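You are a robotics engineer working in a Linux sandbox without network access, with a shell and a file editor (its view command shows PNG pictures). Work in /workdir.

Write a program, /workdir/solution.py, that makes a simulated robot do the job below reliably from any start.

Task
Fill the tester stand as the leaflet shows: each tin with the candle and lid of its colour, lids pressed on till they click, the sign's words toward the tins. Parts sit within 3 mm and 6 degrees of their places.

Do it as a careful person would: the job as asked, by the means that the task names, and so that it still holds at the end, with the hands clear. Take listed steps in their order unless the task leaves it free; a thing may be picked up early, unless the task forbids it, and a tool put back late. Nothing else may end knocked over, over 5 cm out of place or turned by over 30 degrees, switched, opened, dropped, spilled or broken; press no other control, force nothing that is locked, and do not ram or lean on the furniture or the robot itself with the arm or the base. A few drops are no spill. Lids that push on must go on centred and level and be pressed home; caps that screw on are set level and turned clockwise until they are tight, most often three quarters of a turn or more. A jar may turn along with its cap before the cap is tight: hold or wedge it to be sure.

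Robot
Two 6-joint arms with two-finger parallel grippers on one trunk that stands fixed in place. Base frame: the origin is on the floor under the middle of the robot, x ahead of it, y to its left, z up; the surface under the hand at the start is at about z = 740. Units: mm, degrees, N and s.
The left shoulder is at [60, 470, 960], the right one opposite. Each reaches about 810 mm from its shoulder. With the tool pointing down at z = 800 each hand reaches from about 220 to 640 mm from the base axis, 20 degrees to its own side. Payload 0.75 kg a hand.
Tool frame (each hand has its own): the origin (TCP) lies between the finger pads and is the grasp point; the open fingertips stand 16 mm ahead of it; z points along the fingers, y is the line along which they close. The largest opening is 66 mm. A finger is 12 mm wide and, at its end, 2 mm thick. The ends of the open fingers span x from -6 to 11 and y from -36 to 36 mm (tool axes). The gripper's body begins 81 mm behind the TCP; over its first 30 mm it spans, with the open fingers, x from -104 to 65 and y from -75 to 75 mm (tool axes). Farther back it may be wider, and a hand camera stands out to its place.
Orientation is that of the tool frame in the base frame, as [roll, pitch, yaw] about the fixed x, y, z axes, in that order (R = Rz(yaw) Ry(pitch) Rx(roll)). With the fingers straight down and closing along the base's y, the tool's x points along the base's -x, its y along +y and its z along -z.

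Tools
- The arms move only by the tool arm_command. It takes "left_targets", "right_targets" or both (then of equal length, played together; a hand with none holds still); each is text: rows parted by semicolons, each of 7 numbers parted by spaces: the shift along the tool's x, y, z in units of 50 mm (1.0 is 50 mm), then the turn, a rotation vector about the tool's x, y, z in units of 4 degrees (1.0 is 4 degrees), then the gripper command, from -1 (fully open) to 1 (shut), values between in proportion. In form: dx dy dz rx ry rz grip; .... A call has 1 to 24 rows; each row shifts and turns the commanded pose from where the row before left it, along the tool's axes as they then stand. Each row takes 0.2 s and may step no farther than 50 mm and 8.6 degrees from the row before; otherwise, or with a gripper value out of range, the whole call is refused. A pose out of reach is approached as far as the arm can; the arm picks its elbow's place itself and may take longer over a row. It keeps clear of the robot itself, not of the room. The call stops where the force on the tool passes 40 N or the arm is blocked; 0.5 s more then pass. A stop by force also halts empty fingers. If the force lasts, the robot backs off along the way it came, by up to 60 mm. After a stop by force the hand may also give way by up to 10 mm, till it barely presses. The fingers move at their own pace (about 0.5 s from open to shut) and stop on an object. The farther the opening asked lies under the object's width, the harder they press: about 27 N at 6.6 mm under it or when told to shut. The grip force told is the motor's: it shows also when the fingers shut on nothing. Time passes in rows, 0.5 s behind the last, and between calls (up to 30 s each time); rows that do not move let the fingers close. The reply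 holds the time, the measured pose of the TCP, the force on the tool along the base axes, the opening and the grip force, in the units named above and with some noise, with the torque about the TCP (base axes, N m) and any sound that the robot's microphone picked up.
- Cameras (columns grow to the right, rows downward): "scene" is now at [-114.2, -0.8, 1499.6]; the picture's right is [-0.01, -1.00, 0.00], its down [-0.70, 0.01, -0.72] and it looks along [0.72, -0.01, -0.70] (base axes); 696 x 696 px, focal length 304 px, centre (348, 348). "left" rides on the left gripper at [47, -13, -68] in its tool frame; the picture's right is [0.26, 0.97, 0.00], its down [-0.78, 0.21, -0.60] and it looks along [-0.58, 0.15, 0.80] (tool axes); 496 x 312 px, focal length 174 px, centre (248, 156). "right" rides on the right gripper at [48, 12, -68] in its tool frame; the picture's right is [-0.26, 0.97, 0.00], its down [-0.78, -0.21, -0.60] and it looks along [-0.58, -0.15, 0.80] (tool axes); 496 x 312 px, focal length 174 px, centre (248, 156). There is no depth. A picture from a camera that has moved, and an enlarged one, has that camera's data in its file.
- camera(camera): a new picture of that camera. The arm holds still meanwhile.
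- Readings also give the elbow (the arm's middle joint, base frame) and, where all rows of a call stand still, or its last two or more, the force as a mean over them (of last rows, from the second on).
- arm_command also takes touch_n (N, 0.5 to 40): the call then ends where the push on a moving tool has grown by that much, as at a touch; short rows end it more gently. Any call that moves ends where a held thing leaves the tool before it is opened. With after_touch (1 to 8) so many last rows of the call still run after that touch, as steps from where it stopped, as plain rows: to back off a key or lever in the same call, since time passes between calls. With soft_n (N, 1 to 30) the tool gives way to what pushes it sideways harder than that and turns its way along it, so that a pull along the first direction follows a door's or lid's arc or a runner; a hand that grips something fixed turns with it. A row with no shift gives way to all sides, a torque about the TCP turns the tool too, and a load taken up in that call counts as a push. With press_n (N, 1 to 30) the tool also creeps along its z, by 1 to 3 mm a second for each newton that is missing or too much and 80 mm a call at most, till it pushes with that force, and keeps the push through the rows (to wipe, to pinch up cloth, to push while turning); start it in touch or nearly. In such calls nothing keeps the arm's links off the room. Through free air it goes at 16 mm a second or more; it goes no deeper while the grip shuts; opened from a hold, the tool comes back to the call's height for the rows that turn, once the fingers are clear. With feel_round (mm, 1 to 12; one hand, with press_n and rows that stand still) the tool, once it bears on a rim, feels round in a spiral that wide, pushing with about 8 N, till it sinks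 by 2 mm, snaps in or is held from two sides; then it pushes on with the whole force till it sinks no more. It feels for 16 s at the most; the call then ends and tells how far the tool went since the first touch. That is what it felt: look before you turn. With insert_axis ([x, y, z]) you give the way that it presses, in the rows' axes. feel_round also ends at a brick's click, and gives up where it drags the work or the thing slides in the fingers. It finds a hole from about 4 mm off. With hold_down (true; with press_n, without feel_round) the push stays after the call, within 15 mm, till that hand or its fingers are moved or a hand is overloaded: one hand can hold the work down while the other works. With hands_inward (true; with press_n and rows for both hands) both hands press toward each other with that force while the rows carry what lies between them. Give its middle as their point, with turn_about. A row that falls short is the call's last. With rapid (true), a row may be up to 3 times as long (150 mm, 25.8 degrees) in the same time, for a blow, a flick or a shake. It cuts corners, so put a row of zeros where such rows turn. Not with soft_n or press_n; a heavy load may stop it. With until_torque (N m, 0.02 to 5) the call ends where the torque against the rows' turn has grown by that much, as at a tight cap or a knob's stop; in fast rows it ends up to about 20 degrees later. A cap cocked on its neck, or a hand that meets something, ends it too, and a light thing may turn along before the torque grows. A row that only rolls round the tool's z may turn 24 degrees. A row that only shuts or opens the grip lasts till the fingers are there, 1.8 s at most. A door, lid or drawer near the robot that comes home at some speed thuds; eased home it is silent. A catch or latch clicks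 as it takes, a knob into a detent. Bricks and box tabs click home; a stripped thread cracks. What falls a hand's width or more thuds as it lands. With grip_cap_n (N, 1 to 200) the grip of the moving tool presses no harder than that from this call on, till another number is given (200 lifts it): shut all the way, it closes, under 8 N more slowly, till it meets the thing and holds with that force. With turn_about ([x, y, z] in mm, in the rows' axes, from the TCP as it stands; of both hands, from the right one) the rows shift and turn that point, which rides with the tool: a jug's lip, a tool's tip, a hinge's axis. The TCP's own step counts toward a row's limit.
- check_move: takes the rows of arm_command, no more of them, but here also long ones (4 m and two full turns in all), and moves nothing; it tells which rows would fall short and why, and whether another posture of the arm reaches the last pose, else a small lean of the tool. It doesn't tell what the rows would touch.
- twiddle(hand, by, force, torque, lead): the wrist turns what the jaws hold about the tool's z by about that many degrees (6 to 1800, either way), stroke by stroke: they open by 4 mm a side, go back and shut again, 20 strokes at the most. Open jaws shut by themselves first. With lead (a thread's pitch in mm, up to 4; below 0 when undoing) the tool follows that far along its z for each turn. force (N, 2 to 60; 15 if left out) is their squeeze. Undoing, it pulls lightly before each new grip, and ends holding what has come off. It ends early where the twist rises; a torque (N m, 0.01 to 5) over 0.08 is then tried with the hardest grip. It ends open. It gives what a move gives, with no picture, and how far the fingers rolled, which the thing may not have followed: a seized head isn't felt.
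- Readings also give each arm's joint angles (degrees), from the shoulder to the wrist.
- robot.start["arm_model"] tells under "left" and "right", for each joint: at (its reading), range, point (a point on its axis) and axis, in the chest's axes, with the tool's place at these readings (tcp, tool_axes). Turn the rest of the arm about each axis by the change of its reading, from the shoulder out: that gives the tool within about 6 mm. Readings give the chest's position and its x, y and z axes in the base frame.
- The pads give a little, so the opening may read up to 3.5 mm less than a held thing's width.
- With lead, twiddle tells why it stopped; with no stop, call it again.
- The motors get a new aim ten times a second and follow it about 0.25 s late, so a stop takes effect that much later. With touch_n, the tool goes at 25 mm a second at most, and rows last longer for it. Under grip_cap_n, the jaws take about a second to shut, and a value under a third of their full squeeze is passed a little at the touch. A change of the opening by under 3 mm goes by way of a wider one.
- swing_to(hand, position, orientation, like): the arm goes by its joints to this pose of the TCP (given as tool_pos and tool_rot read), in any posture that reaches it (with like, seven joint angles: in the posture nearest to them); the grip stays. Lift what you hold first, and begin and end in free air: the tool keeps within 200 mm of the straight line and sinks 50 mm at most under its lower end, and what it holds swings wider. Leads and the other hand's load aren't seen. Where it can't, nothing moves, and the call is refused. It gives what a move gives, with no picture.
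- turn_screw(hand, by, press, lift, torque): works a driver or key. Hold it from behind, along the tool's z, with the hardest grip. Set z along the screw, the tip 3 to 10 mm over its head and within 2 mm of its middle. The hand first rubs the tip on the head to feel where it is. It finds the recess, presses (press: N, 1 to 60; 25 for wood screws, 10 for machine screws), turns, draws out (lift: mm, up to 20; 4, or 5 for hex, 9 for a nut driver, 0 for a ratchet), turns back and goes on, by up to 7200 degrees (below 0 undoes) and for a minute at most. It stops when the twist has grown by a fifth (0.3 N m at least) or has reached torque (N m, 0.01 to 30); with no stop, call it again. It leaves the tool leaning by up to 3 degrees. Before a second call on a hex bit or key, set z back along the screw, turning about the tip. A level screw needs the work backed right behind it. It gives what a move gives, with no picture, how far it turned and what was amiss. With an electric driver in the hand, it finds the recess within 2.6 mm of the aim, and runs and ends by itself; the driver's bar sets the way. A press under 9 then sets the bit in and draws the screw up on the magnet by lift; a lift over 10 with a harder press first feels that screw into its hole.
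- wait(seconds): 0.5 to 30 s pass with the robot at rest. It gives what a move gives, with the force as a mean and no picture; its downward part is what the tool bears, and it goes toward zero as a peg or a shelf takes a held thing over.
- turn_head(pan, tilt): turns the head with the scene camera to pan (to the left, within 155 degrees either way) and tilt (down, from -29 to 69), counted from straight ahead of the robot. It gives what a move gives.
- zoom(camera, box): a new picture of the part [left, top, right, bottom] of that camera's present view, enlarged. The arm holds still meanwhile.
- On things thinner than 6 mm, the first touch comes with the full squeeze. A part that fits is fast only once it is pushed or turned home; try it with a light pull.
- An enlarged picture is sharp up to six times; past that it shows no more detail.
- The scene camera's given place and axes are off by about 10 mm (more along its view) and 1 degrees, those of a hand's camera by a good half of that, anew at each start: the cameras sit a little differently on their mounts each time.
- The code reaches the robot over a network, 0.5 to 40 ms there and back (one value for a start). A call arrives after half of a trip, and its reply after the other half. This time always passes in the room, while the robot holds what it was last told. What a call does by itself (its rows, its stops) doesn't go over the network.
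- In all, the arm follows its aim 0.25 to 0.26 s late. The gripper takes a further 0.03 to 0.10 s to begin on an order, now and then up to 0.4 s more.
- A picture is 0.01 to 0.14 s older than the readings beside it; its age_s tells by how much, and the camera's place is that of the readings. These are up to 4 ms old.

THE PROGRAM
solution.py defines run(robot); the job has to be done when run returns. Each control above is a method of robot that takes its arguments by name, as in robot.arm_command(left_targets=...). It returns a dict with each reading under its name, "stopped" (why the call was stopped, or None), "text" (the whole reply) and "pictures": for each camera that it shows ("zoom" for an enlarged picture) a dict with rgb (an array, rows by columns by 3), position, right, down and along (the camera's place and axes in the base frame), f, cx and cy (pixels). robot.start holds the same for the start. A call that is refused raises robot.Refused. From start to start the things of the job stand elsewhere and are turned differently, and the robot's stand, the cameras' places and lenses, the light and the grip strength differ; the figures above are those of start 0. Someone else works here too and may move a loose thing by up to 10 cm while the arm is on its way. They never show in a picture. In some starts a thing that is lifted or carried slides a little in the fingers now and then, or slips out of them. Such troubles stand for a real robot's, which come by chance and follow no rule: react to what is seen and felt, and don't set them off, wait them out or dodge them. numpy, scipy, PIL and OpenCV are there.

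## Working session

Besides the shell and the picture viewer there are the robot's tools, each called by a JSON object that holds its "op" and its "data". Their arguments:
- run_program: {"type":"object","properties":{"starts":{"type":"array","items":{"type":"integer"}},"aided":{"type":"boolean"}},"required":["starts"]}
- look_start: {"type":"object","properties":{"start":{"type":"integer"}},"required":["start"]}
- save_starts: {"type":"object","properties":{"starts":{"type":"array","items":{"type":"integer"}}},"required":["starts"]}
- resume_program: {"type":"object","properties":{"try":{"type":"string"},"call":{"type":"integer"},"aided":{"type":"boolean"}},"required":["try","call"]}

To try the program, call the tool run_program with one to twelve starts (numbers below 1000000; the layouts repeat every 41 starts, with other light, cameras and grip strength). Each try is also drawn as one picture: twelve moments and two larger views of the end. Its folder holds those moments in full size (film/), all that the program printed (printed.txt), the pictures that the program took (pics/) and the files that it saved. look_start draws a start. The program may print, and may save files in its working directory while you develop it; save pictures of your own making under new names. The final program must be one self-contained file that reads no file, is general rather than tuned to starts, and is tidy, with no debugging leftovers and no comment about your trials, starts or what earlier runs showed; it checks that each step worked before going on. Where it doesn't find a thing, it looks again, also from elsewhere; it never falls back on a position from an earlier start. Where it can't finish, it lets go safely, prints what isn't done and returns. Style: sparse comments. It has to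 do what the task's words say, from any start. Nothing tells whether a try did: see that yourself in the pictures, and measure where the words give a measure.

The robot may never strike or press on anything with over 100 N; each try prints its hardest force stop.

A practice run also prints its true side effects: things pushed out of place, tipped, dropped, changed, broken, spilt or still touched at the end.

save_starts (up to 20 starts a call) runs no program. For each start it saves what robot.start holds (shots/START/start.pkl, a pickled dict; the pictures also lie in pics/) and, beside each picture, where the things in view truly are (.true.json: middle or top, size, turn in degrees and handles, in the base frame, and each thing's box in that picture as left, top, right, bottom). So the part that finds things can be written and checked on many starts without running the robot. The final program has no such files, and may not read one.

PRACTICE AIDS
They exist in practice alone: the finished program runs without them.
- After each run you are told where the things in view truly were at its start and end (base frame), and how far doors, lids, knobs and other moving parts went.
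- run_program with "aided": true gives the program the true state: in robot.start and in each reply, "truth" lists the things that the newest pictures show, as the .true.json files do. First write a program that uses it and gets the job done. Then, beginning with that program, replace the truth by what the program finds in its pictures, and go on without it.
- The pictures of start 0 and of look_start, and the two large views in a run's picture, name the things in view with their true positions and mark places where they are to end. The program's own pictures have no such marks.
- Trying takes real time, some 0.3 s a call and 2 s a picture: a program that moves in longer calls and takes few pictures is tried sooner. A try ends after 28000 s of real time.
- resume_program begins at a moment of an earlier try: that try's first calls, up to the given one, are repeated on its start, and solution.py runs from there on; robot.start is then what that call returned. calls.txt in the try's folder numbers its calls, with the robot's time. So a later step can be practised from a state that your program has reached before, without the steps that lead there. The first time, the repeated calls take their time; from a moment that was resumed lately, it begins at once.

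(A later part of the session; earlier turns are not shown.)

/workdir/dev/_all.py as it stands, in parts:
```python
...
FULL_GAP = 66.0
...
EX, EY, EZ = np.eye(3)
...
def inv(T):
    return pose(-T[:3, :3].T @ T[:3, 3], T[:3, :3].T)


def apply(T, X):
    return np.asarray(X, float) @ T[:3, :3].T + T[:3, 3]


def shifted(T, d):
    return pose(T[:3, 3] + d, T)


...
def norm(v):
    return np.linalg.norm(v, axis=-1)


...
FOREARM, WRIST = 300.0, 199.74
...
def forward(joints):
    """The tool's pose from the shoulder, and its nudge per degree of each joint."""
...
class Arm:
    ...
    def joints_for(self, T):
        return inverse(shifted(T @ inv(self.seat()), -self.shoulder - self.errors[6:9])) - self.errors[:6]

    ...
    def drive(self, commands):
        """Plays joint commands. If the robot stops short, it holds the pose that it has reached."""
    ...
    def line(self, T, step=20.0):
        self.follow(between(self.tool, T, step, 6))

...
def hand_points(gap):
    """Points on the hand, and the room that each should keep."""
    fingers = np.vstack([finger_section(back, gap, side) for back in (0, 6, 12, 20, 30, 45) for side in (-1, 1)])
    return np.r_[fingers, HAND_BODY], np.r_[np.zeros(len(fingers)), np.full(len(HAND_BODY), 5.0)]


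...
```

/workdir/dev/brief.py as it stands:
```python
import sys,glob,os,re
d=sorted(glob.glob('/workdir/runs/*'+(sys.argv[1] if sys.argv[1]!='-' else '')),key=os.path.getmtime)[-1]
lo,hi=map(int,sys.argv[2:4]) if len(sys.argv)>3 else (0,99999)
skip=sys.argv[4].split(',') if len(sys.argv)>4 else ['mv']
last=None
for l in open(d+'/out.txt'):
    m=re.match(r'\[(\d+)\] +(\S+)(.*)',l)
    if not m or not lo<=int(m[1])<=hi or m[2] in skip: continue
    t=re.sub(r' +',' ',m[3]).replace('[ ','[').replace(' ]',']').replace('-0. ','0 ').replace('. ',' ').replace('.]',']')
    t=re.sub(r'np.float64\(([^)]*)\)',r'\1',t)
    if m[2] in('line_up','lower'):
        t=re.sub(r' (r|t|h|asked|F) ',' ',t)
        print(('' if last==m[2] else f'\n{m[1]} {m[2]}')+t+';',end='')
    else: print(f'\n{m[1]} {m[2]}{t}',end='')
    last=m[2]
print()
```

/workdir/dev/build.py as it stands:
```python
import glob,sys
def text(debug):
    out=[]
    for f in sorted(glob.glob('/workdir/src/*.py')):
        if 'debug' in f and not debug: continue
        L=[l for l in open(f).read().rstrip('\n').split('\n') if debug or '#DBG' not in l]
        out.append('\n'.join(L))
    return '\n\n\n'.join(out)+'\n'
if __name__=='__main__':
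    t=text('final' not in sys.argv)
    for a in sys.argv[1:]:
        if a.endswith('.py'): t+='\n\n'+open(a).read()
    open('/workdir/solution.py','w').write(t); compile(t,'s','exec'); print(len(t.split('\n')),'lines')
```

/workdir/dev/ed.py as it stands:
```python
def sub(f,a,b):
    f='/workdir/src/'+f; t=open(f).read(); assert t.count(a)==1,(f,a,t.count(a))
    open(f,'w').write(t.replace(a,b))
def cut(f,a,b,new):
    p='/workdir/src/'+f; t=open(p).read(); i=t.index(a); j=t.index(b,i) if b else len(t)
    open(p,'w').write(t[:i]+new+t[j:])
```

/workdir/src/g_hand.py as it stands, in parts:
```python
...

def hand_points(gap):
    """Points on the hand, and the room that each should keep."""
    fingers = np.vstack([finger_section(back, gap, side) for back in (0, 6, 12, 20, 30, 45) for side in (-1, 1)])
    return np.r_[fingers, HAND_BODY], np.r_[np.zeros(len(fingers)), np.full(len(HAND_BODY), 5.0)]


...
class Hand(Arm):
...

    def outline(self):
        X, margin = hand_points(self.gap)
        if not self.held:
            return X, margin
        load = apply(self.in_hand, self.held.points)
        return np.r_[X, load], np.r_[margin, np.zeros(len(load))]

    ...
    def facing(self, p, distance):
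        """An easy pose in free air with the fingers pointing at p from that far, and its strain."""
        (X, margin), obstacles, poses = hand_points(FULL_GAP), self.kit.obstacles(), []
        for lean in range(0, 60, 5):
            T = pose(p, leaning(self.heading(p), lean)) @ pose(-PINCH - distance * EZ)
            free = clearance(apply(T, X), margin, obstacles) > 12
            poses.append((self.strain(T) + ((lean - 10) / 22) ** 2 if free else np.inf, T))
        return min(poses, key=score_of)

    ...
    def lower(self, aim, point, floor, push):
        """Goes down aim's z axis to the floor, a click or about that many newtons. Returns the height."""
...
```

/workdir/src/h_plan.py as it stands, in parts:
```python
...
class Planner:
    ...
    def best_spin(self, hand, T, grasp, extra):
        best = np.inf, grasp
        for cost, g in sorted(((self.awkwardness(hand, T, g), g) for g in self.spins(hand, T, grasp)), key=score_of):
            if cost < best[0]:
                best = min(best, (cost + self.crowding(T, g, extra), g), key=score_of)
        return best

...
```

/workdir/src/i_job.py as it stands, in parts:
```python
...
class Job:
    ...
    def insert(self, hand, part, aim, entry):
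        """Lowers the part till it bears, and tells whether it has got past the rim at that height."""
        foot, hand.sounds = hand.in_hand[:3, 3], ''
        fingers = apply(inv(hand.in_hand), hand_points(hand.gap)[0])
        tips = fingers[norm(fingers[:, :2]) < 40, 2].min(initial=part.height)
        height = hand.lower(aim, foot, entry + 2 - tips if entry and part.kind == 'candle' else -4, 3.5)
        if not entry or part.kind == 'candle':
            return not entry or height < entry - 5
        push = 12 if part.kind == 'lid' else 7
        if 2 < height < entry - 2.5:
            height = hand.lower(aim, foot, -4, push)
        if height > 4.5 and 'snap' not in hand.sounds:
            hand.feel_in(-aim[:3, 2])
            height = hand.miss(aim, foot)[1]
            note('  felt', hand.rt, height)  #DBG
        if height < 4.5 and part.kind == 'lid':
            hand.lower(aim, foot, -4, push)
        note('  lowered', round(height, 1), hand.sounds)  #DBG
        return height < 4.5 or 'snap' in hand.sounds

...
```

View /workdir/dev/m.png

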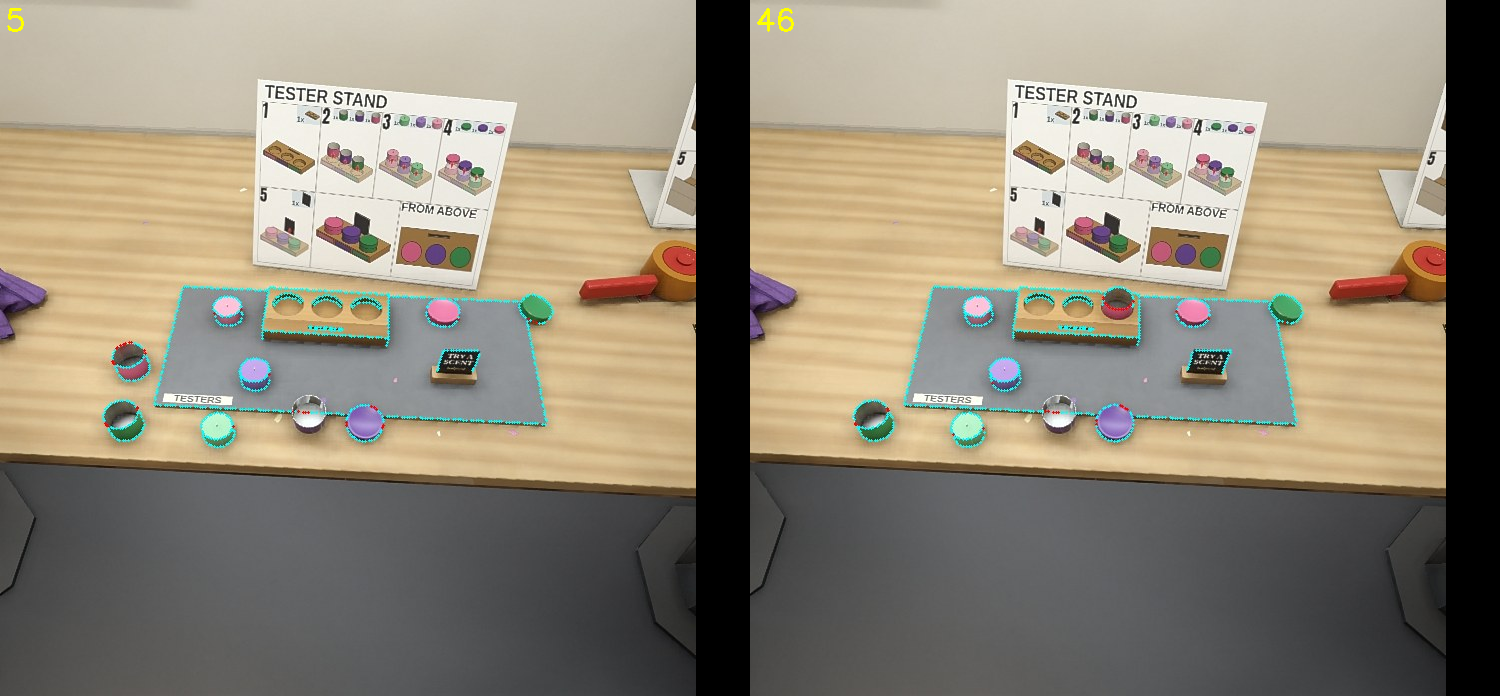

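```bash
cd /workdir/dev; cat lib.py | head -20; python3 - <<'E'
import pickle,collections,re,numpy as np
D=pickle.load(open('/workdir/runs/035_start26/selfmap.pkl','rb'))
c=collections.Counter(re.sub(r'-?\d+\.?\d*','N',d[3])[:330] for d in D)
for k,v in c.most_common(14): print(v,k)
E
```

```text
from util import *
import build
open('/workdir/dev/_all.py','w').write(build.text(True))
from _all import *
def overlay(view,fit,k=2,im=None):
    if im is None: im=cv2.resize(view.rgb,None,fx=k,fy=k,interpolation=cv2.INTER_CUBIC)
    if hasattr(fit,'E'):
      for u,g in zip((fit.E.u+.5)*k-.5,fit.good): cv2.circle(im,(int(round(u[0])),int(round(u[1]))),1,(0,255,255) if g else (255,0,0),-1)
    return im
def true_world(s):
    T=truth(s); out=[]
    b=T['grey kit board']; out.append(Board(pose([*b['centre'][:2],749],turn([0,0,b['yaw']]))))
    b=T['tester stand']; out.append(Stand(pose([*b['centre'][:2],749],turn([0,0,b['yaw']]))))
    b=T['scent sign']; out.append(Sign(pose([*b['centre'][:2],751],turn([0,0,b['yaw']]))))
    for c in COLOURS:
        for k in SIZES:
            b=T[c+' '+k]
            if not b['tilt']: out.append(Round(k,c,pose([*b['centre'][:2],b['foot_top_z'][0]])))
    return out
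def mkview(rgb,T,f,c):
359 every row is in reach
148 left hand would fall short: row N (row N: the arm would meet the robot's body; short by N mm and N degrees; no clear posture reaches the last pose from here)
60 right hand would fall short: row N (row N: the arm would meet the robot's body; short by N mm and N degrees; no clear posture reaches the last pose from here)
55 left hand would fall short: row N (row N: the arm would meet the robot's body; short by N mm and N degrees; no clear posture reaches the last pose from here; it does with the tool turned by [N, N, N] degrees about the base axes)
22 right hand would fall short: row N (row N: the arm would meet the robot's body; short by N mm and N degrees; no clear posture reaches the last pose from here; it does with the tool turned by [N, N, N] degrees about the base axes)
21 left hand would fall short: row N (row N: joint N at its end (N is at the shoulder); short by N mm and N degrees; another posture of the arm reaches the last pose)
9 left hand would fall short: row N (row N: joint N at its end (N is at the shoulder); short by N mm and N degrees; no clear posture reaches the last pose from here)
8 right hand would fall short: row N (row N: joint N at its end (N is at the shoulder); short by N mm and N degrees; another posture of the arm reaches the last pose)
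4 right hand would fall short: row N (row N: joint N at its end (N is at the shoulder); short by N mm and N degrees; no clear posture reaches the last pose from here; it does with the tool turned by [N, N, N] degrees about the base axes)
3 left hand would fall short: row N (row N: joint N at its end (N is at the shoulder); short by N mm and N degrees; no clear posture reaches the last pose from here; it does with the tool turned by [N, N, N] degrees about the base axes)
2 left hand would fall short: row N (row N: the arm can't take that pose from this posture; short by N mm and N degrees; no clear posture reaches the last pose from here; it does with the tool turned by [N, N, N] degrees about the base axes)
2 left hand would fall short: row N (row N: the arm would meet the robot's body; short by N mm and N degrees; another posture of the arm reaches the last pose)
2 left hand would fall short: row N (row N: the arm can't take that pose from this posture; short by N mm and N degrees; another posture of the arm reaches the last pose)
2 right hand would fall short: row N (row N: the arm can't take that pose from this posture; short by N mm and N degrees; no clear posture reaches the last pose from here)
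```

```bash
cd /workdir/dev; cat > t27.py <<'E'
from lib import *
import pickle
D=pickle.load(open('/workdir/runs/035_start26/selfmap.pkl','rb'))
im=np.full((700,1500,3),255,np.uint8)
for side,T,q,r in D:
    s=1 if side=='left' else -1
    if 'every' in r: c=(0,160,0)
    elif 'body' in r: c=(0,0,255)
    else: continue
    for k,p in enumerate((T[:3,3],apply(T,-100*EZ),apply(T,-WRIST*EZ))):
        cv2.circle(im,(int(k*500+p[0]),int(500-s*p[1])),3,c,-1)
for k in range(3):
    for x in range(0,500,100): cv2.line(im,(k*500+x,0),(k*500+x,700),(0,0,0) if x==0 else (200,200,200))
for y in range(0,700,100): cv2.line(im,(0,y),(1500,y),(0,0,0) if y==500 else (200,200,200))
cv2.imwrite('m.png',im)
E
python3 t27.py
```

```text
(no output)
```

View /workdir/dev/m.png

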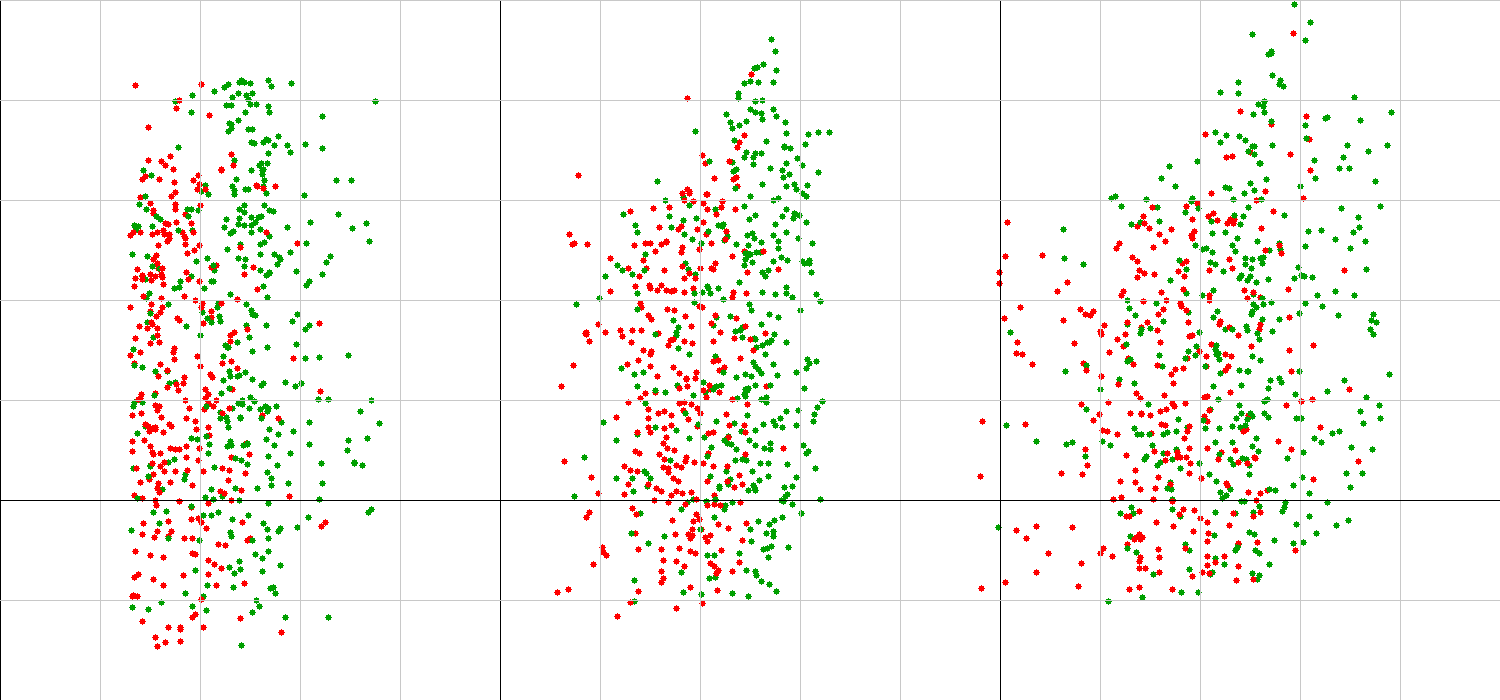

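```bash
cd /workdir/dev; cat > t27.py <<'E'
from lib import *
import pickle
D=[d for d in pickle.load(open('/workdir/runs/035_start26/selfmap.pkl','rb')) if 'every' in d[3] or 'body' in d[3]]
im=np.full((500,1500,3),255,np.uint8)
for side,T,q,r in D:
    c=(0,160,0) if 'every' in r else (0,0,255)
    for k,p in enumerate((T[:3,3],apply(T,-100*EZ))):
        cv2.circle(im,(int(k*750+1.8*p[0]),int(2*(990-p[2]))),3,c,-1)
for k in range(2):
    for x in range(0,400,100): cv2.line(im,(k*750+int(1.8*x),0),(k*750+int(1.8*x),700),(0,0,0) if x==0 else (200,200,200))
for z in range(750,1000,50): cv2.line(im,(0,2*(990-z)),(1500,2*(990-z)),(200,200,200))
cv2.imwrite('m.png',im)
X=hand_points(66)[0]
P=np.array([apply(d[1],X) for d in D]); bad=np.array(['body' in d[3] for d in D])
res=[]
for x0 in range(100,300,5):
  for z0 in range(700,900,5):
    d=np.hypot((P[...,0]-x0).clip(0),(P[...,2]-z0).clip(0)).min(1)
    for r in range(0,120,5): res.append((((d<=r)!=bad).sum(),x0,z0,r))
print(sorted(res)[:8],len(D))
E
python3 t27.py
```

```text
[(np.int64(17), 150, 815, 25), (np.int64(17), 165, 830, 10), (np.int64(17), 170, 835, 5), (np.int64(17), 170, 840, 0), (np.int64(18), 155, 820, 20), (np.int64(18), 160, 825, 15), (np.int64(18), 165, 835, 5), (np.int64(18), 175, 840, 0)] 648
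```

View /workdir/dev/m.png

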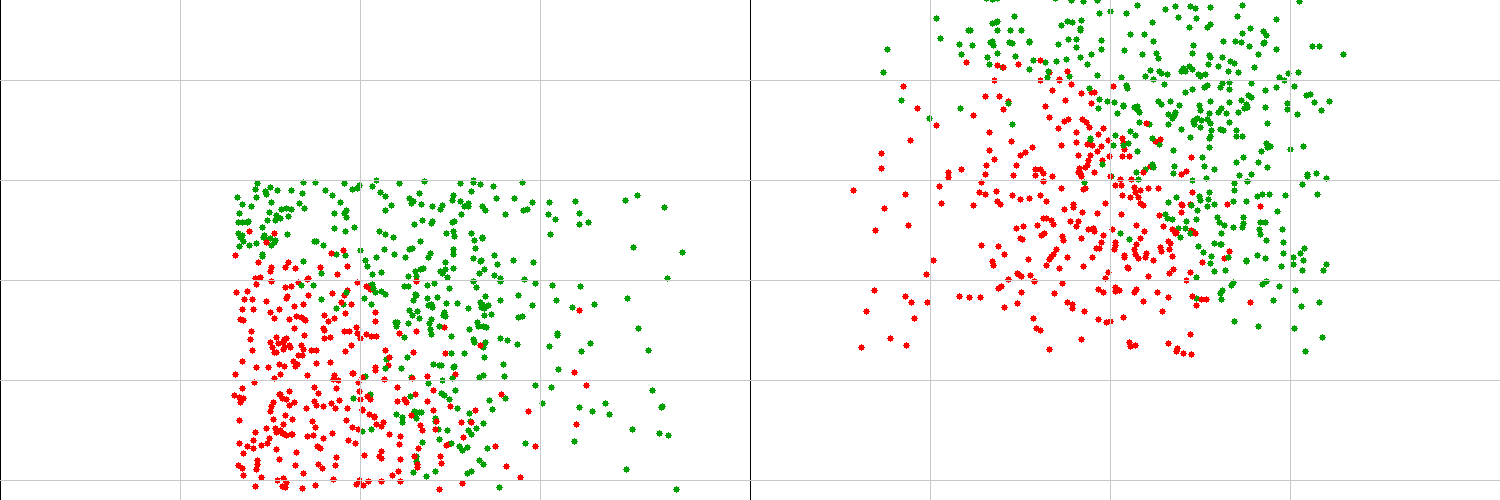

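```bash
cd /workdir/dev; cat > t27.py <<'E'
from lib import *
import pickle,glob
D=[d for d in pickle.load(open('/workdir/runs/035_start26/selfmap.pkl','rb')) if 'every' in d[3] or 'body' in d[3]]
bad=np.array(['body' in d[3] for d in D])
X=hand_points(66)[0]
def dist(T,X=X):
    P=apply(T,X); return np.maximum(P[:,0]-170,P[:,2]-840).min()
d=np.array([dist(x[1]) for x in D])
print('bad',np.sort(d[bad])[::-1][:16]); print('ok',np.sort(d[~bad])[:12])
for i in np.argsort(-d*bad)[:5]: print(d[i].round(),D[i][1][:3,3],D[i][1][:3,2],D[i][2],D[i][3][75:110])
for r in sorted(glob.glob('/workdir/runs/034*')+glob.glob('/workdir/runs/029*')):
    f=open(r+'/drive.pkl','rb'); R=[]
    while 1:
        try: R.append(pickle.load(f))
        except EOFError: break
    v=[(round(dist(shifted(forward(x[6])[0],[60,470 if x[1]=='left' else -470,960]))),x[0]) for x in R]
    print(r[-11:],sorted(v)[:4])
E
python3 t27.py
```

```text
bad [ 4.72  4.42  4.33  4.31  4.24  3.44  2.79  2.72  1.31 -0.09 -0.51 -0.52 -0.52 -0.73 -1.03 -1.4 ]
ok [-15.79 -12.7  -10.58  -7.7   -2.85  -2.7   -2.17  -0.67   0.09   0.26   0.28   0.56]
5.0 [319.24 176.8  803.96] [ 0.54  0.11 -0.84] [-64.24  22.97  30.81  54.2   40.82  76.06] dy; short by 4.0 mm and 4.0 degrees
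4.0 [200.32 294.43 790.1 ] [-0.16  0.09 -0.98] [-48.18   9.66  50.23  -5.64  40.37 121.98] dy; short by 10.0 mm and 4.0 degree
4.0 [209.06  64.72 821.6 ] [-0.75  0.13 -0.65] [ -55.35   50.    -18.76  -32.98   96.73 -155.49] dy; short by 5.0 mm and 3.0 degrees
4.0 [211.86 232.17 764.01] [-0.66  0.01 -0.75] [-40.24  34.91  24.65 -26.98  67.43  57.66] dy; short by 5.0 mm and 1.0 degrees
4.0 [208.76 -74.57 829.12] [ 0.09 -0.56 -0.83] [-73.23  33.54   4.04 -13.26  18.89 112.75] dy; short by 5.0 mm and 2.0 degrees
029_start12 [(42, 215), (45, 207), (47, 209), (49, 210)]
029_start13 [(25, 192), (25, 193), (27, 191), (30, 189)]
029_start14 [(51, 173), (55, 182), (57, 175), (58, 177)]
029_start15 [(33, 49), (33, 50), (34, 51), (38, 48)]
029_start17 [(30, 114), (30, 115), (34, 113), (36, 111)]
029_start18 [(28, 154), (32, 150), (32, 152), (33, 153)]
/029_start8 [(25, 55), (25, 57), (25, 58), (26, 56)]
034_start19 [(29, 115), (29, 116), (33, 117), (34, 113)]
034_start21 [(21, 111), (21, 112), (25, 109), (25, 110)]
034_start22 [(63, 107), (64, 102), (64, 104), (64, 106)]
034_start25 [(36, 288), (36, 290), (36, 292), (37, 58)]
034_start26 [(-3, 66), (-3, 67), (-3, 68), (-3, 69)]
034_start27 [(31, 190), (31, 191), (33, 187), (33, 194)]
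034_start30 [(56, 87), (57, 88), (60, 86), (67, 85)]
034_start53 [(19, 174), (19, 177), (21, 169), (21, 171)]
```

```bash
cd /workdir/dev; python3 - <<'E'
from ed import *
sub('g_hand.py',"""

def hand_points(gap):""","""TRUNK_EDGE = (183.0, 850.0)  # the robot keeps its hands out of the room behind this x and under this z


def hand_points(gap):""".replace('TRUNK','\nTRUNK',1)[0:].replace('\n\n\ndef','\n\n\ndef'))
sub('g_hand.py',"""    def outline(self):""","""    def meets_trunk(self, T):
        as_read = shifted(forward(self.joints_for(T))[0], self.shoulder)
        return (apply(as_read, hand_points(FULL_GAP)[0])[:, ::2] < TRUNK_EDGE).all(1).any()

    def outline(self):""")
sub('g_hand.py',"margin, obstacles) > 12\n","margin, obstacles) > 12 and not self.meets_trunk(T)\n")
sub('h_plan.py',"            if cost < best[0]:\n","            if cost < best[0] and not hand.meets_trunk(T @ g):\n")
E
head -12 ../src/g_hand.py; python3 brief.py 034_start26 135 275 mv,like,survey,face,askew | cut -c1-330
```

```text
HAND_BODY = np.vstack([lattice(lo, hi, 30) for lo, hi in (([-24, -72, -111], [35, 72, -45]),
                                                          ([35, -40, -111], [65, 40, -68]),
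                                                          ([-104, -25, -124], [-58, 25, -85]))])

TRUNK_EDGE = (183.0, 850.0)  # the robot keeps its hands out of the room behind this x and under this z


def hand_points(gap):
    """Points on the hand, and the room that each should keep."""
    fingers = np.vstack([finger_section(back, gap, side) for back in (0, 6, 12, 20, 30, 45) for side in (-1, 1)])
    return np.r_[fingers, HAND_BODY], np.r_[np.zeros(len(fingers)), np.full(len(HAND_BODY), 5.0)]


135 lower 0.8 -0.1 1.9 -0.6 -0.8; 1.0 0.1 -0.4 -4.1 0.2; 1.1 0.2 -0.8 -7.6 4.8;
138 lowered -0.8 
141 look l [-0.7 -0.1 -0.3 -0.3 -0.4 -0] 290 0.89 stand [-0.2 -0.2 0 0 0 -0.4] 123 0.91
141 inspect green tin [0.1 -0.1 -0.2 0 0 0] [0.75, 0.68] z 760.8 tilt 0.0
141 CHECK green tin True [0.1 -0.2 0]
142 PICK pink candle left 40
145 look l [1 -1.2 -0.2 0.3 -0.5 0.3] 355 0.86 pink candle [-0.3 -0.6 0 0 0 -0] 118 1.0
145 inspect pink candle [0 0 0 0 0 -0] [0.85, 0.77] z 749.0 tilt 0.0
147 look l [-0.2 -1.1 0.2 0.1 -0.2 0] 330 0.84 pink candle [-0.2 -1.4 0 0 0 -0] 140 0.99
147 inspect pink candle [0 0 0 0 0 -0] [0.85, 0.77] z 749.0 tilt 0.0
147 line_up 2.9 2.0 7.5; -2.0 -0.3 -1.0; -1.5 -0.3 -2.2; -1.5 -0.3 12.5; -1.0 -0.8 6.5; -1.9 -0.7 0.2; -1.7 0.7 -3.1; 0.2 0.0 -3.6;
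154 look l [0.5 -0.5 0.3 -0.2 -0.2 0] 268 0.88 pink candle [-0.2 -0.8 0 0 0 0] 124 0.9
154 inspect pink candle [0 0 0 0 0 0] [0.85, 0.77] z 749.0 tilt 0.0
155 gripped 45.6 [-2.31 0 -1.86]
157 held [0.3 0.3 -0.7 -0.1 -0.5 0.7] [0.7, 0.96, 0.93]
157 look l [-0.7 0 -0.3 0.1 0 -0] 123 0.76
157 PUT pink candle True
160 held [0.1 -0.1 0 0 -0.1 0] [0.95, 1.02, 0.98]
160 look l [-2.1 0.3 0.8 -0.1 0 -0.3] 185 0.9 stand [2.4 -0.8 0 0 0 0.1] 34 1.0
162 held [0.1 0 -0.1 0 0 0.1] [0.97, 1.02, 0.98]
162 look l [-0.6 0.5 0.5 0.1 -0.2 -0.1] 173 0.86 stand [0.2 0.4 0 0 0 0.3] 39 1.0
162 line_up 0.3 -1.7 8.7; 0.6 0.9 6.7; -0.8 0.4 0.7; -0.3 0.1 0.6;
166 lower -0.2 -0.3 34.4 33.1 0.4; 1.1 -0.2 32.6 29.6 0.4; 1.2 -0.1 30.4 26.1 3.0;
172 held [0 0 0 0 0 0] [0.96, 1.0, 0.96]
172 look l [-0.3 0.5 0.1 0 -0.1 -0] 163 0.82 stand [-0.1 0.3 0 0 0 0.2] 40 1.0
172 line_up -1.9 -0.9 9.2; -0.2 -0.8 5.1; 1.0 0.9 1.0; 0.8 -0.7 2.7; 0.8 -0.4 0.5;
177 lower -0.2 -0.2 32.7 33.0 -0.8; 1.4 0.3 31.7 29.2 1.8; 2.0 0.4 29.2 25.9 12.1;
183 held [-0.1 0 0.1 0 0 0] [0.95, 1.0, 0.96]
183 look l [-0.1 0.3 -0.2 -0.1 0 0] 171 0.85 stand [0.2 0 0 0 0 -0.1] 41 1.0
183 line_up -1.1 0.4 6.4; -0.4 0.5 2.0; -1.0 -0.1 -2.5;
186 lower -1.2 -0.3 30.3 30.0 -1.8; -0.1 -0.2 28.8 28.1 -2.3;
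190 held [0.1 0 -0.1 0 0 0.1] [0.97, 1.01, 0.98]
190 look l [-0.2 0.3 0.2 0 -0.1 -0] 165 0.83 stand [0 0.1 0 0 0 0.2] 38 1.0
190 line_up 0.4 -0.5 8.6; -0.6 1.1 3.0; -0.9 0.1 -2.2;
193 lower -2.5 0.2 28.8 30.3 -0.2;
194 SETBACK the pink candle does not go in
197 PUT pink candle True
199 held [0 0.1 0.1 0 0 0.1] [0.95, 1.01, 0.97]
199 look l [-0.6 -0.3 -0.3 -0.1 0.1 -0] 196 0.82 stand [1.4 0.9 0 0 0 -0] 30 1.0
201 held [0 0 -0.1 0 0 0.1] [0.95, 1.0, 0.96]
201 look l [0.4 -0.1 0.1 -0.1 0.1 0.1] 185 0.84 stand [0 0.1 0 0 0 0] 35 1.0
201 line_up -1.9 -1.7 4.4; -1.1 1.4 1.0; -1.0 0.7 -4.0; -1.6 0.3 -6.3; -2.1 -0.2 -8.1; 1.2 0.2 -6.5; 1.9 0.5 -4.6; 0.3 0.1 -4.0;
209 lower 1.7 -0.0 31.1 28.5 1.0; 1.4 -0.4 28.1 25.6 8.6;
214 held [0 0 0 0 0 0.1] [0.95, 1.0, 0.96]
214 look l [-0.3 0.2 -0.3 -0.1 0.1 0] 202 0.87 stand [0.2 -0.4 0 0 0 0.4] 36 1.0
214 line_up -1.6 -0.9 3.9; -1.0 0.8 0.6; -0.4 0.2 -1.5;
217 lower -0.0 -0.2 33.0 31.0 -0.3; -0.5 -0.4 29.2 27.5 -0.4; 0.8 -0.3 28.7 26.0 2.2;
223 held [0 0 -0.1 0 0 0] [0.95, 1.0, 0.96]
223 look l [0.1 0 0.6 0.1 -0.1 0] 194 0.83 stand [0 0 0 0 0 0.5] 34 1.0
223 line_up -2.1 -0.1 10.0; -1.2 0.5 4.3; -1.1 0.5 0.1; 1.0 0.9 -1.1; -1.7 -2.3 -3.6; -1.0 -1.8 -7.4; -0.4 -0.6 -7.3;
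232 held [0 0 0 0 0 0.1] [0.96, 1.01, 0.97]
232 look l [-0.2 0.1 -0.4 0 -0.1 0] 204 0.86 stand [-0.3 -0.3 0 0 0 -0.2] 33 1.0
232 line_up -0.9 0.1 8.7; -1.2 1.2 1.2; -0.5 1.1 -0.6;
235 lower 1.3 -1.3 33.5 31.9 0.8; 1.9 -0.7 31.3 28.4 0.1; 3.1 0.3 31.0 25.4 5.7;
239 SETBACK the pink candle does not go in
242 PUT pink candle True
244 held [0 0.1 0 0 0 0.1] [0.95, 1.0, 0.97]
244 look l [0.2 -0.2 -0.6 -0.1 0 0.1] 217 0.91 stand [0.1 0.1 0 0 0 -0.4] 30 1.0
246 held [0 0 0 0 0 0.1] [0.95, 1.0, 0.96]
246 look l [-0.2 0.2 0.5 0 0 -0] 197 0.87 stand [0 -0.1 0 0 0 0.7] 34 1.0
246 line_up -1.9 -1.1 9.0; -1.2 1.2 3.3; -1.2 0.7 -3.5; 0.7 -0.2 -3.8;
250 lower -0.4 -0.4 28.0 28.7 0.6;
253 held [0 0 0 0 0 0.1] [0.95, 1.0, 0.97]
253 look l [-0.3 0.1 -0.5 0 -0.1 -0] 198 0.84 stand [-0.5 0 0 0 0 -0.1] 33 1.0
253 line_up -0.2 0.8 8.3; 0.2 -0.4 1.8; -0.7 -0.3 -2.8;
256 lower -1.3 0.5 27.5 29.7 2.5;
259 look l [-0.1 -0.3 -0.2 0 0 0.1] 255 0.78 stand [0 0.2 0 0 0 -0.1] 28 1.0
259 inspect pink candle [-0.9 1.1 1.8 0.3 -0.6 -0] [0.67, 0.77] z 765.8 tilt 0.6
259 CHECK pink candle True [1.4 1.8 0.6]
260 PICK purple candle left 30
262 look l [0.1 1.8 -1.1 -0.2 0 0.4] 267 0.97 purple candle [-1.3 0.1 0 0 0 0] 115 0.96
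262 inspect purple candle [0 0 0 0 0 0] [0.85, 0.77] z 749.0 tilt 0.0
264 look l [0.4 0.7 -0.4 0 0 -0] 261 0.99 purple candle [0.1 0.5 0 0 0 0] 141 0.99
264 inspect purple candle [0 0 0 0 0 0] [0.85, 0.77] z 749.0 tilt 0.0
264 line_up 2.4 0.2 7.5; 0.2 -1.0 0.4; 0.2 -1.0 15.1; 0.5 0.3 8.1; 3.1 0.4 1.8; -1.7 0.3 -1.0; -0.9 0.6 -1.4;
270 look l [0.4 0.1 0 -0.1 0 -0] 238 0.91 purple candle [0.2 0.3 0 0 0 -0] 132 0.9
270 inspect purple candle [0 0 0 0 0 -0] [0.85, 0.77] z 749.0 tilt 0.0
271 gripped 45.1 [-0.17 0 -1.18]
273 held [-0.3 0.1 -0.8 0 -0.3 0.2] [0.53, 1.01, 0.97]
273 look l [-0.8 -0.6 0.1 -0.1 0.1 -0.1] 70 1.0
273 PUT purple candle True
```

```bash
cd /workdir/dev; python3 - <<'E'
from ed import *
sub('g_hand.py',"-85]))])\n\nTRUNK","-85]))])\nTRUNK")
sub('i_job.py',"""        fingers = apply(inv(hand.in_hand), hand_points(hand.gap)[0])
        tips = fingers[norm(fingers[:, :2]) < 40, 2].min(initial=part.height)
        height = hand.lower(aim, foot, entry + 2 - tips if entry and part.kind == 'candle' else -4, 3.5)
        if not entry or part.kind == 'candle':
            return not entry or height < entry - 5
""","""        if entry and part.kind == 'candle':
            fingers = apply(inv(hand.in_hand), hand_points(hand.gap)[0])
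            free = fingers[norm(fingers[:, :2]) < 40, 2].min(initial=part.height)
            return hand.lower(aim, foot, entry + 1 - free, 3.5) < entry - np.clip(free - 4, 2, 5)
        height = hand.lower(aim, foot, -4, 3.5)
        if not entry:
            return True
""")
sub('i_job.py','''"""Lowers the part till it bears, and tells whether it has got past the rim at that height."""''','''"""Lowers the part till it bears, a candle till the fingers are at the tin's rim.
        Tells whether it has gone in."""''')
E
python3 brief.py 034_start25 266 296 mv,like,survey,face,askew,look | cut -c1-250;  python3 brief.py 034_start53 165 215 mv,like,survey,face,askew,look | cut -c1-200;  python3 brief.py 034_start53 400 430 mv,like,survey,face,askew,look | cut -c1-200; python3 show.py 034_start53 2 418 423 179 197
```

```text
266 lower 0.7 -0.1 0.6 -1.3 1.5;
267 !! {'heard': 'snap'}
267 lower 1.6 0.3 -0.3 -4.8 3.6;
268 lowered -0.3 snap
271 inspect pink lid [0.3 0.6 -0.1 0 0 0] [0.79] z 786.9 tilt 0.0
271 CHECK pink lid True [0.7 -0.1 0]
272 PICK purple lid right 0
274 inspect purple lid [2.1 0.1 -4 -0.7 3.1 -0] [0.54, 0.47, 0.33, 0.7] z 745.0 tilt 3.1
276 inspect purple lid [0 0 0.2 -0.3 0.4 -0] [0.85, 0.58] z 745.8 tilt 4.2
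276 line_up 0.8 0.3 6.6; 1.9 -0.9 0.3; 0.5 -0.8 0.3; 0.5 -0.8 12.5; 0.7 0.2 6.4; -1.5 0.6 -0.5; -1.4 0.0 -0.9;
282 inspect purple lid [-0.6 0.2 1.2 0.6 -5 -0] [0.85, 0.68, 0.32] z 748.3 tilt 1.1
282 SETBACK the purple lid has moved under the fingers
285 PICK purple lid right 0
287 inspect purple lid [0.2 0 -0.5 -0.2 -1.1 0] [0.85, 0.62, 0.26] z 745.9 tilt 2.8
289 inspect purple lid [0 0 0 0.2 0 0] [0.85, 0.67, 0.27] z 745.7 tilt 1.2
289 line_up -0.5 0.0 6.5; 1.0 0.4 -0.0; 1.0 0.4 12.2; 2.6 0.0 6.6; 0.2 -0.4 0.5;
293 inspect purple lid [-0.1 0 0.2 0.2 0.4 -0] [0.85, 0.74, 0.24] z 747.6 tilt 2.9
294 gripped 56.0 [0.33 0 -1.13]
296 held [0.2 0 -1.1 -0.1 0.6 -0] [0.78, 0.96, 0.88]
296 PUT purple lid True

165 inspect green tin [0.5 0.7 0 0 0 -0] [0.8, 0.71] z 761.0 tilt 0.0
165 CHECK green tin True [0.9 0 0]
166 PICK pink candle right 35
168 inspect pink candle [0 0 0 0 0 0] [0.85, 0.77] z 740.0 tilt 0.0
170 inspect pink candle [0 0 0 0 0 0] [0.85, 0.77] z 740.0 tilt 0.0
170 line_up 0.3 0.1 7.3; 1.4 0.3 1.6; 0.9 -0.5 0.5; 0.9 -0.5 15.2; 0.1 -1.1 8.2; -1.2 0.8 0.1;
175 inspect pink candle [0 0 0 0 0 -0] [0.85, 0.77] z 740.0 tilt 0.0
176 gripped 45.5 [-0.41 0 1.05]
178 held [-0.9 -0.1 -0.5 0 -0.1 0.3] [0.17, 1.01, 0.97]
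178 PUT pink candle True
179 !! {'stopped': 'stopped in row 13 (right hand): the held thing left the tool; the commanded pose is now the measured one', 'stopped in row 13 (right hand)': 'the held thing left the tool; the comm
180 SETBACK the right arm stopped: stopped in row 13 (right hand): the held thing left the tool; the commanded pose is now the measured one
184 found pink candle 0.8 [308 115 757] 12
184 PICK pink candle right 17
187 inspect pink candle [0 0 0 0 -0.1 -0] [0.85, 0.26, 0.77] z 745.1 tilt 12.2
189 inspect pink candle [0 0 0 0 0.1 -0] [0.85, 0.16, 0.77] z 745.1 tilt 12.1
189 line_up -1.8 1.1 5.5; 0.8 0.2 -0.9; 0.8 0.2 13.8; 0.0 -0.1 6.1; 0.8 0.1 1.0;
193 inspect pink candle [0 0 0 0 0 0] [0.84, 0.12, 0.76] z 745.3 tilt 12.1
194 gripped 45.4 [1.25 0 1.05]
196 held [-0.1 -0.1 -0.1 0 0 0.1] [0.77, 0.84, 0.78]
196 PUT pink candle True
197 !! {'stopped': 'stopped in row 8 (right hand): the held thing left the tool; the commanded pose is now the measured one', 'stopped in row 8 (right hand)': 'the held thing left the tool; the comman
198 SETBACK the right arm stopped: stopped in row 8 (right hand): the held thing left the tool; the commanded pose is now the measured one
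202 found pink candle 0.9 [291 114 752] 0
202 PICK pink candle right 24
205 inspect pink candle [0 0 0 0 0 0] [0.85, 0.77] z 740.0 tilt 0.0
207 inspect pink candle [0 0 0 0 0 -0] [0.85, 0.77] z 740.0 tilt 0.0
207 line_up -3.2 -0.3 2.0; 0.6 0.9 0.2; 0.6 0.9 14.9; -0.0 -0.0 6.7; 0.2 -0.8 0.3;
211 inspect pink candle [0 0 0 0 0 0] [0.85, 0.77] z 740.0 tilt 0.0
212 gripped 45.3 [0.18 0 0.28]
214 held [0.7 -0.2 -0.1 0.1 -0.3 -0.4] [0.38, 0.96, 0.92]
214 PUT pink candle True

400 held [0.2 0.1 0.2 0.2 0.8 -0.3] [0.52, 0.83, 0.79]
400 PUT sign True
403 held [-1.3 -0.7 -3 1.1 -1.8 0.1] [0.64, 0.57, 0.56, 0.74]
405 held [0 -0.1 0.1 0.1 -0.1 0.3] [0.78, 0.88, 0.84]
405 line_up 2.3 -2.2 7.6; -1.1 -0.1 3.5; 0.7 0.0 0.1;
408 lower -1.0 0.3 12.8 13.6 2.0; 0.7 0.6 11.4 9.3 -0.0; 0.8 0.7 7.9 5.8 1.3; 1.0 0.9 5.7 2.3 1.5; 0.7 0.6 1.2 -1.2 1.6; 1.2 0.4 1.0 -4.7 3.4;
414 lowered 1.0 
418 inspect sign [-0.6 -0.9 0 0 0 -0] [0.45, 0.42, 0.37] z 759.0 tilt 0.0
418 CHECK sign False [0 0 0]
419 SCOUT sign
423 inspect sign [1.2 0.4 -2.3 -0.1 -0.5 -0.2] [0.46, 0.46, 0.37] z 756.7 tilt 0.5
423 CHECK sign True [1.2 -2.3 0.6]
```

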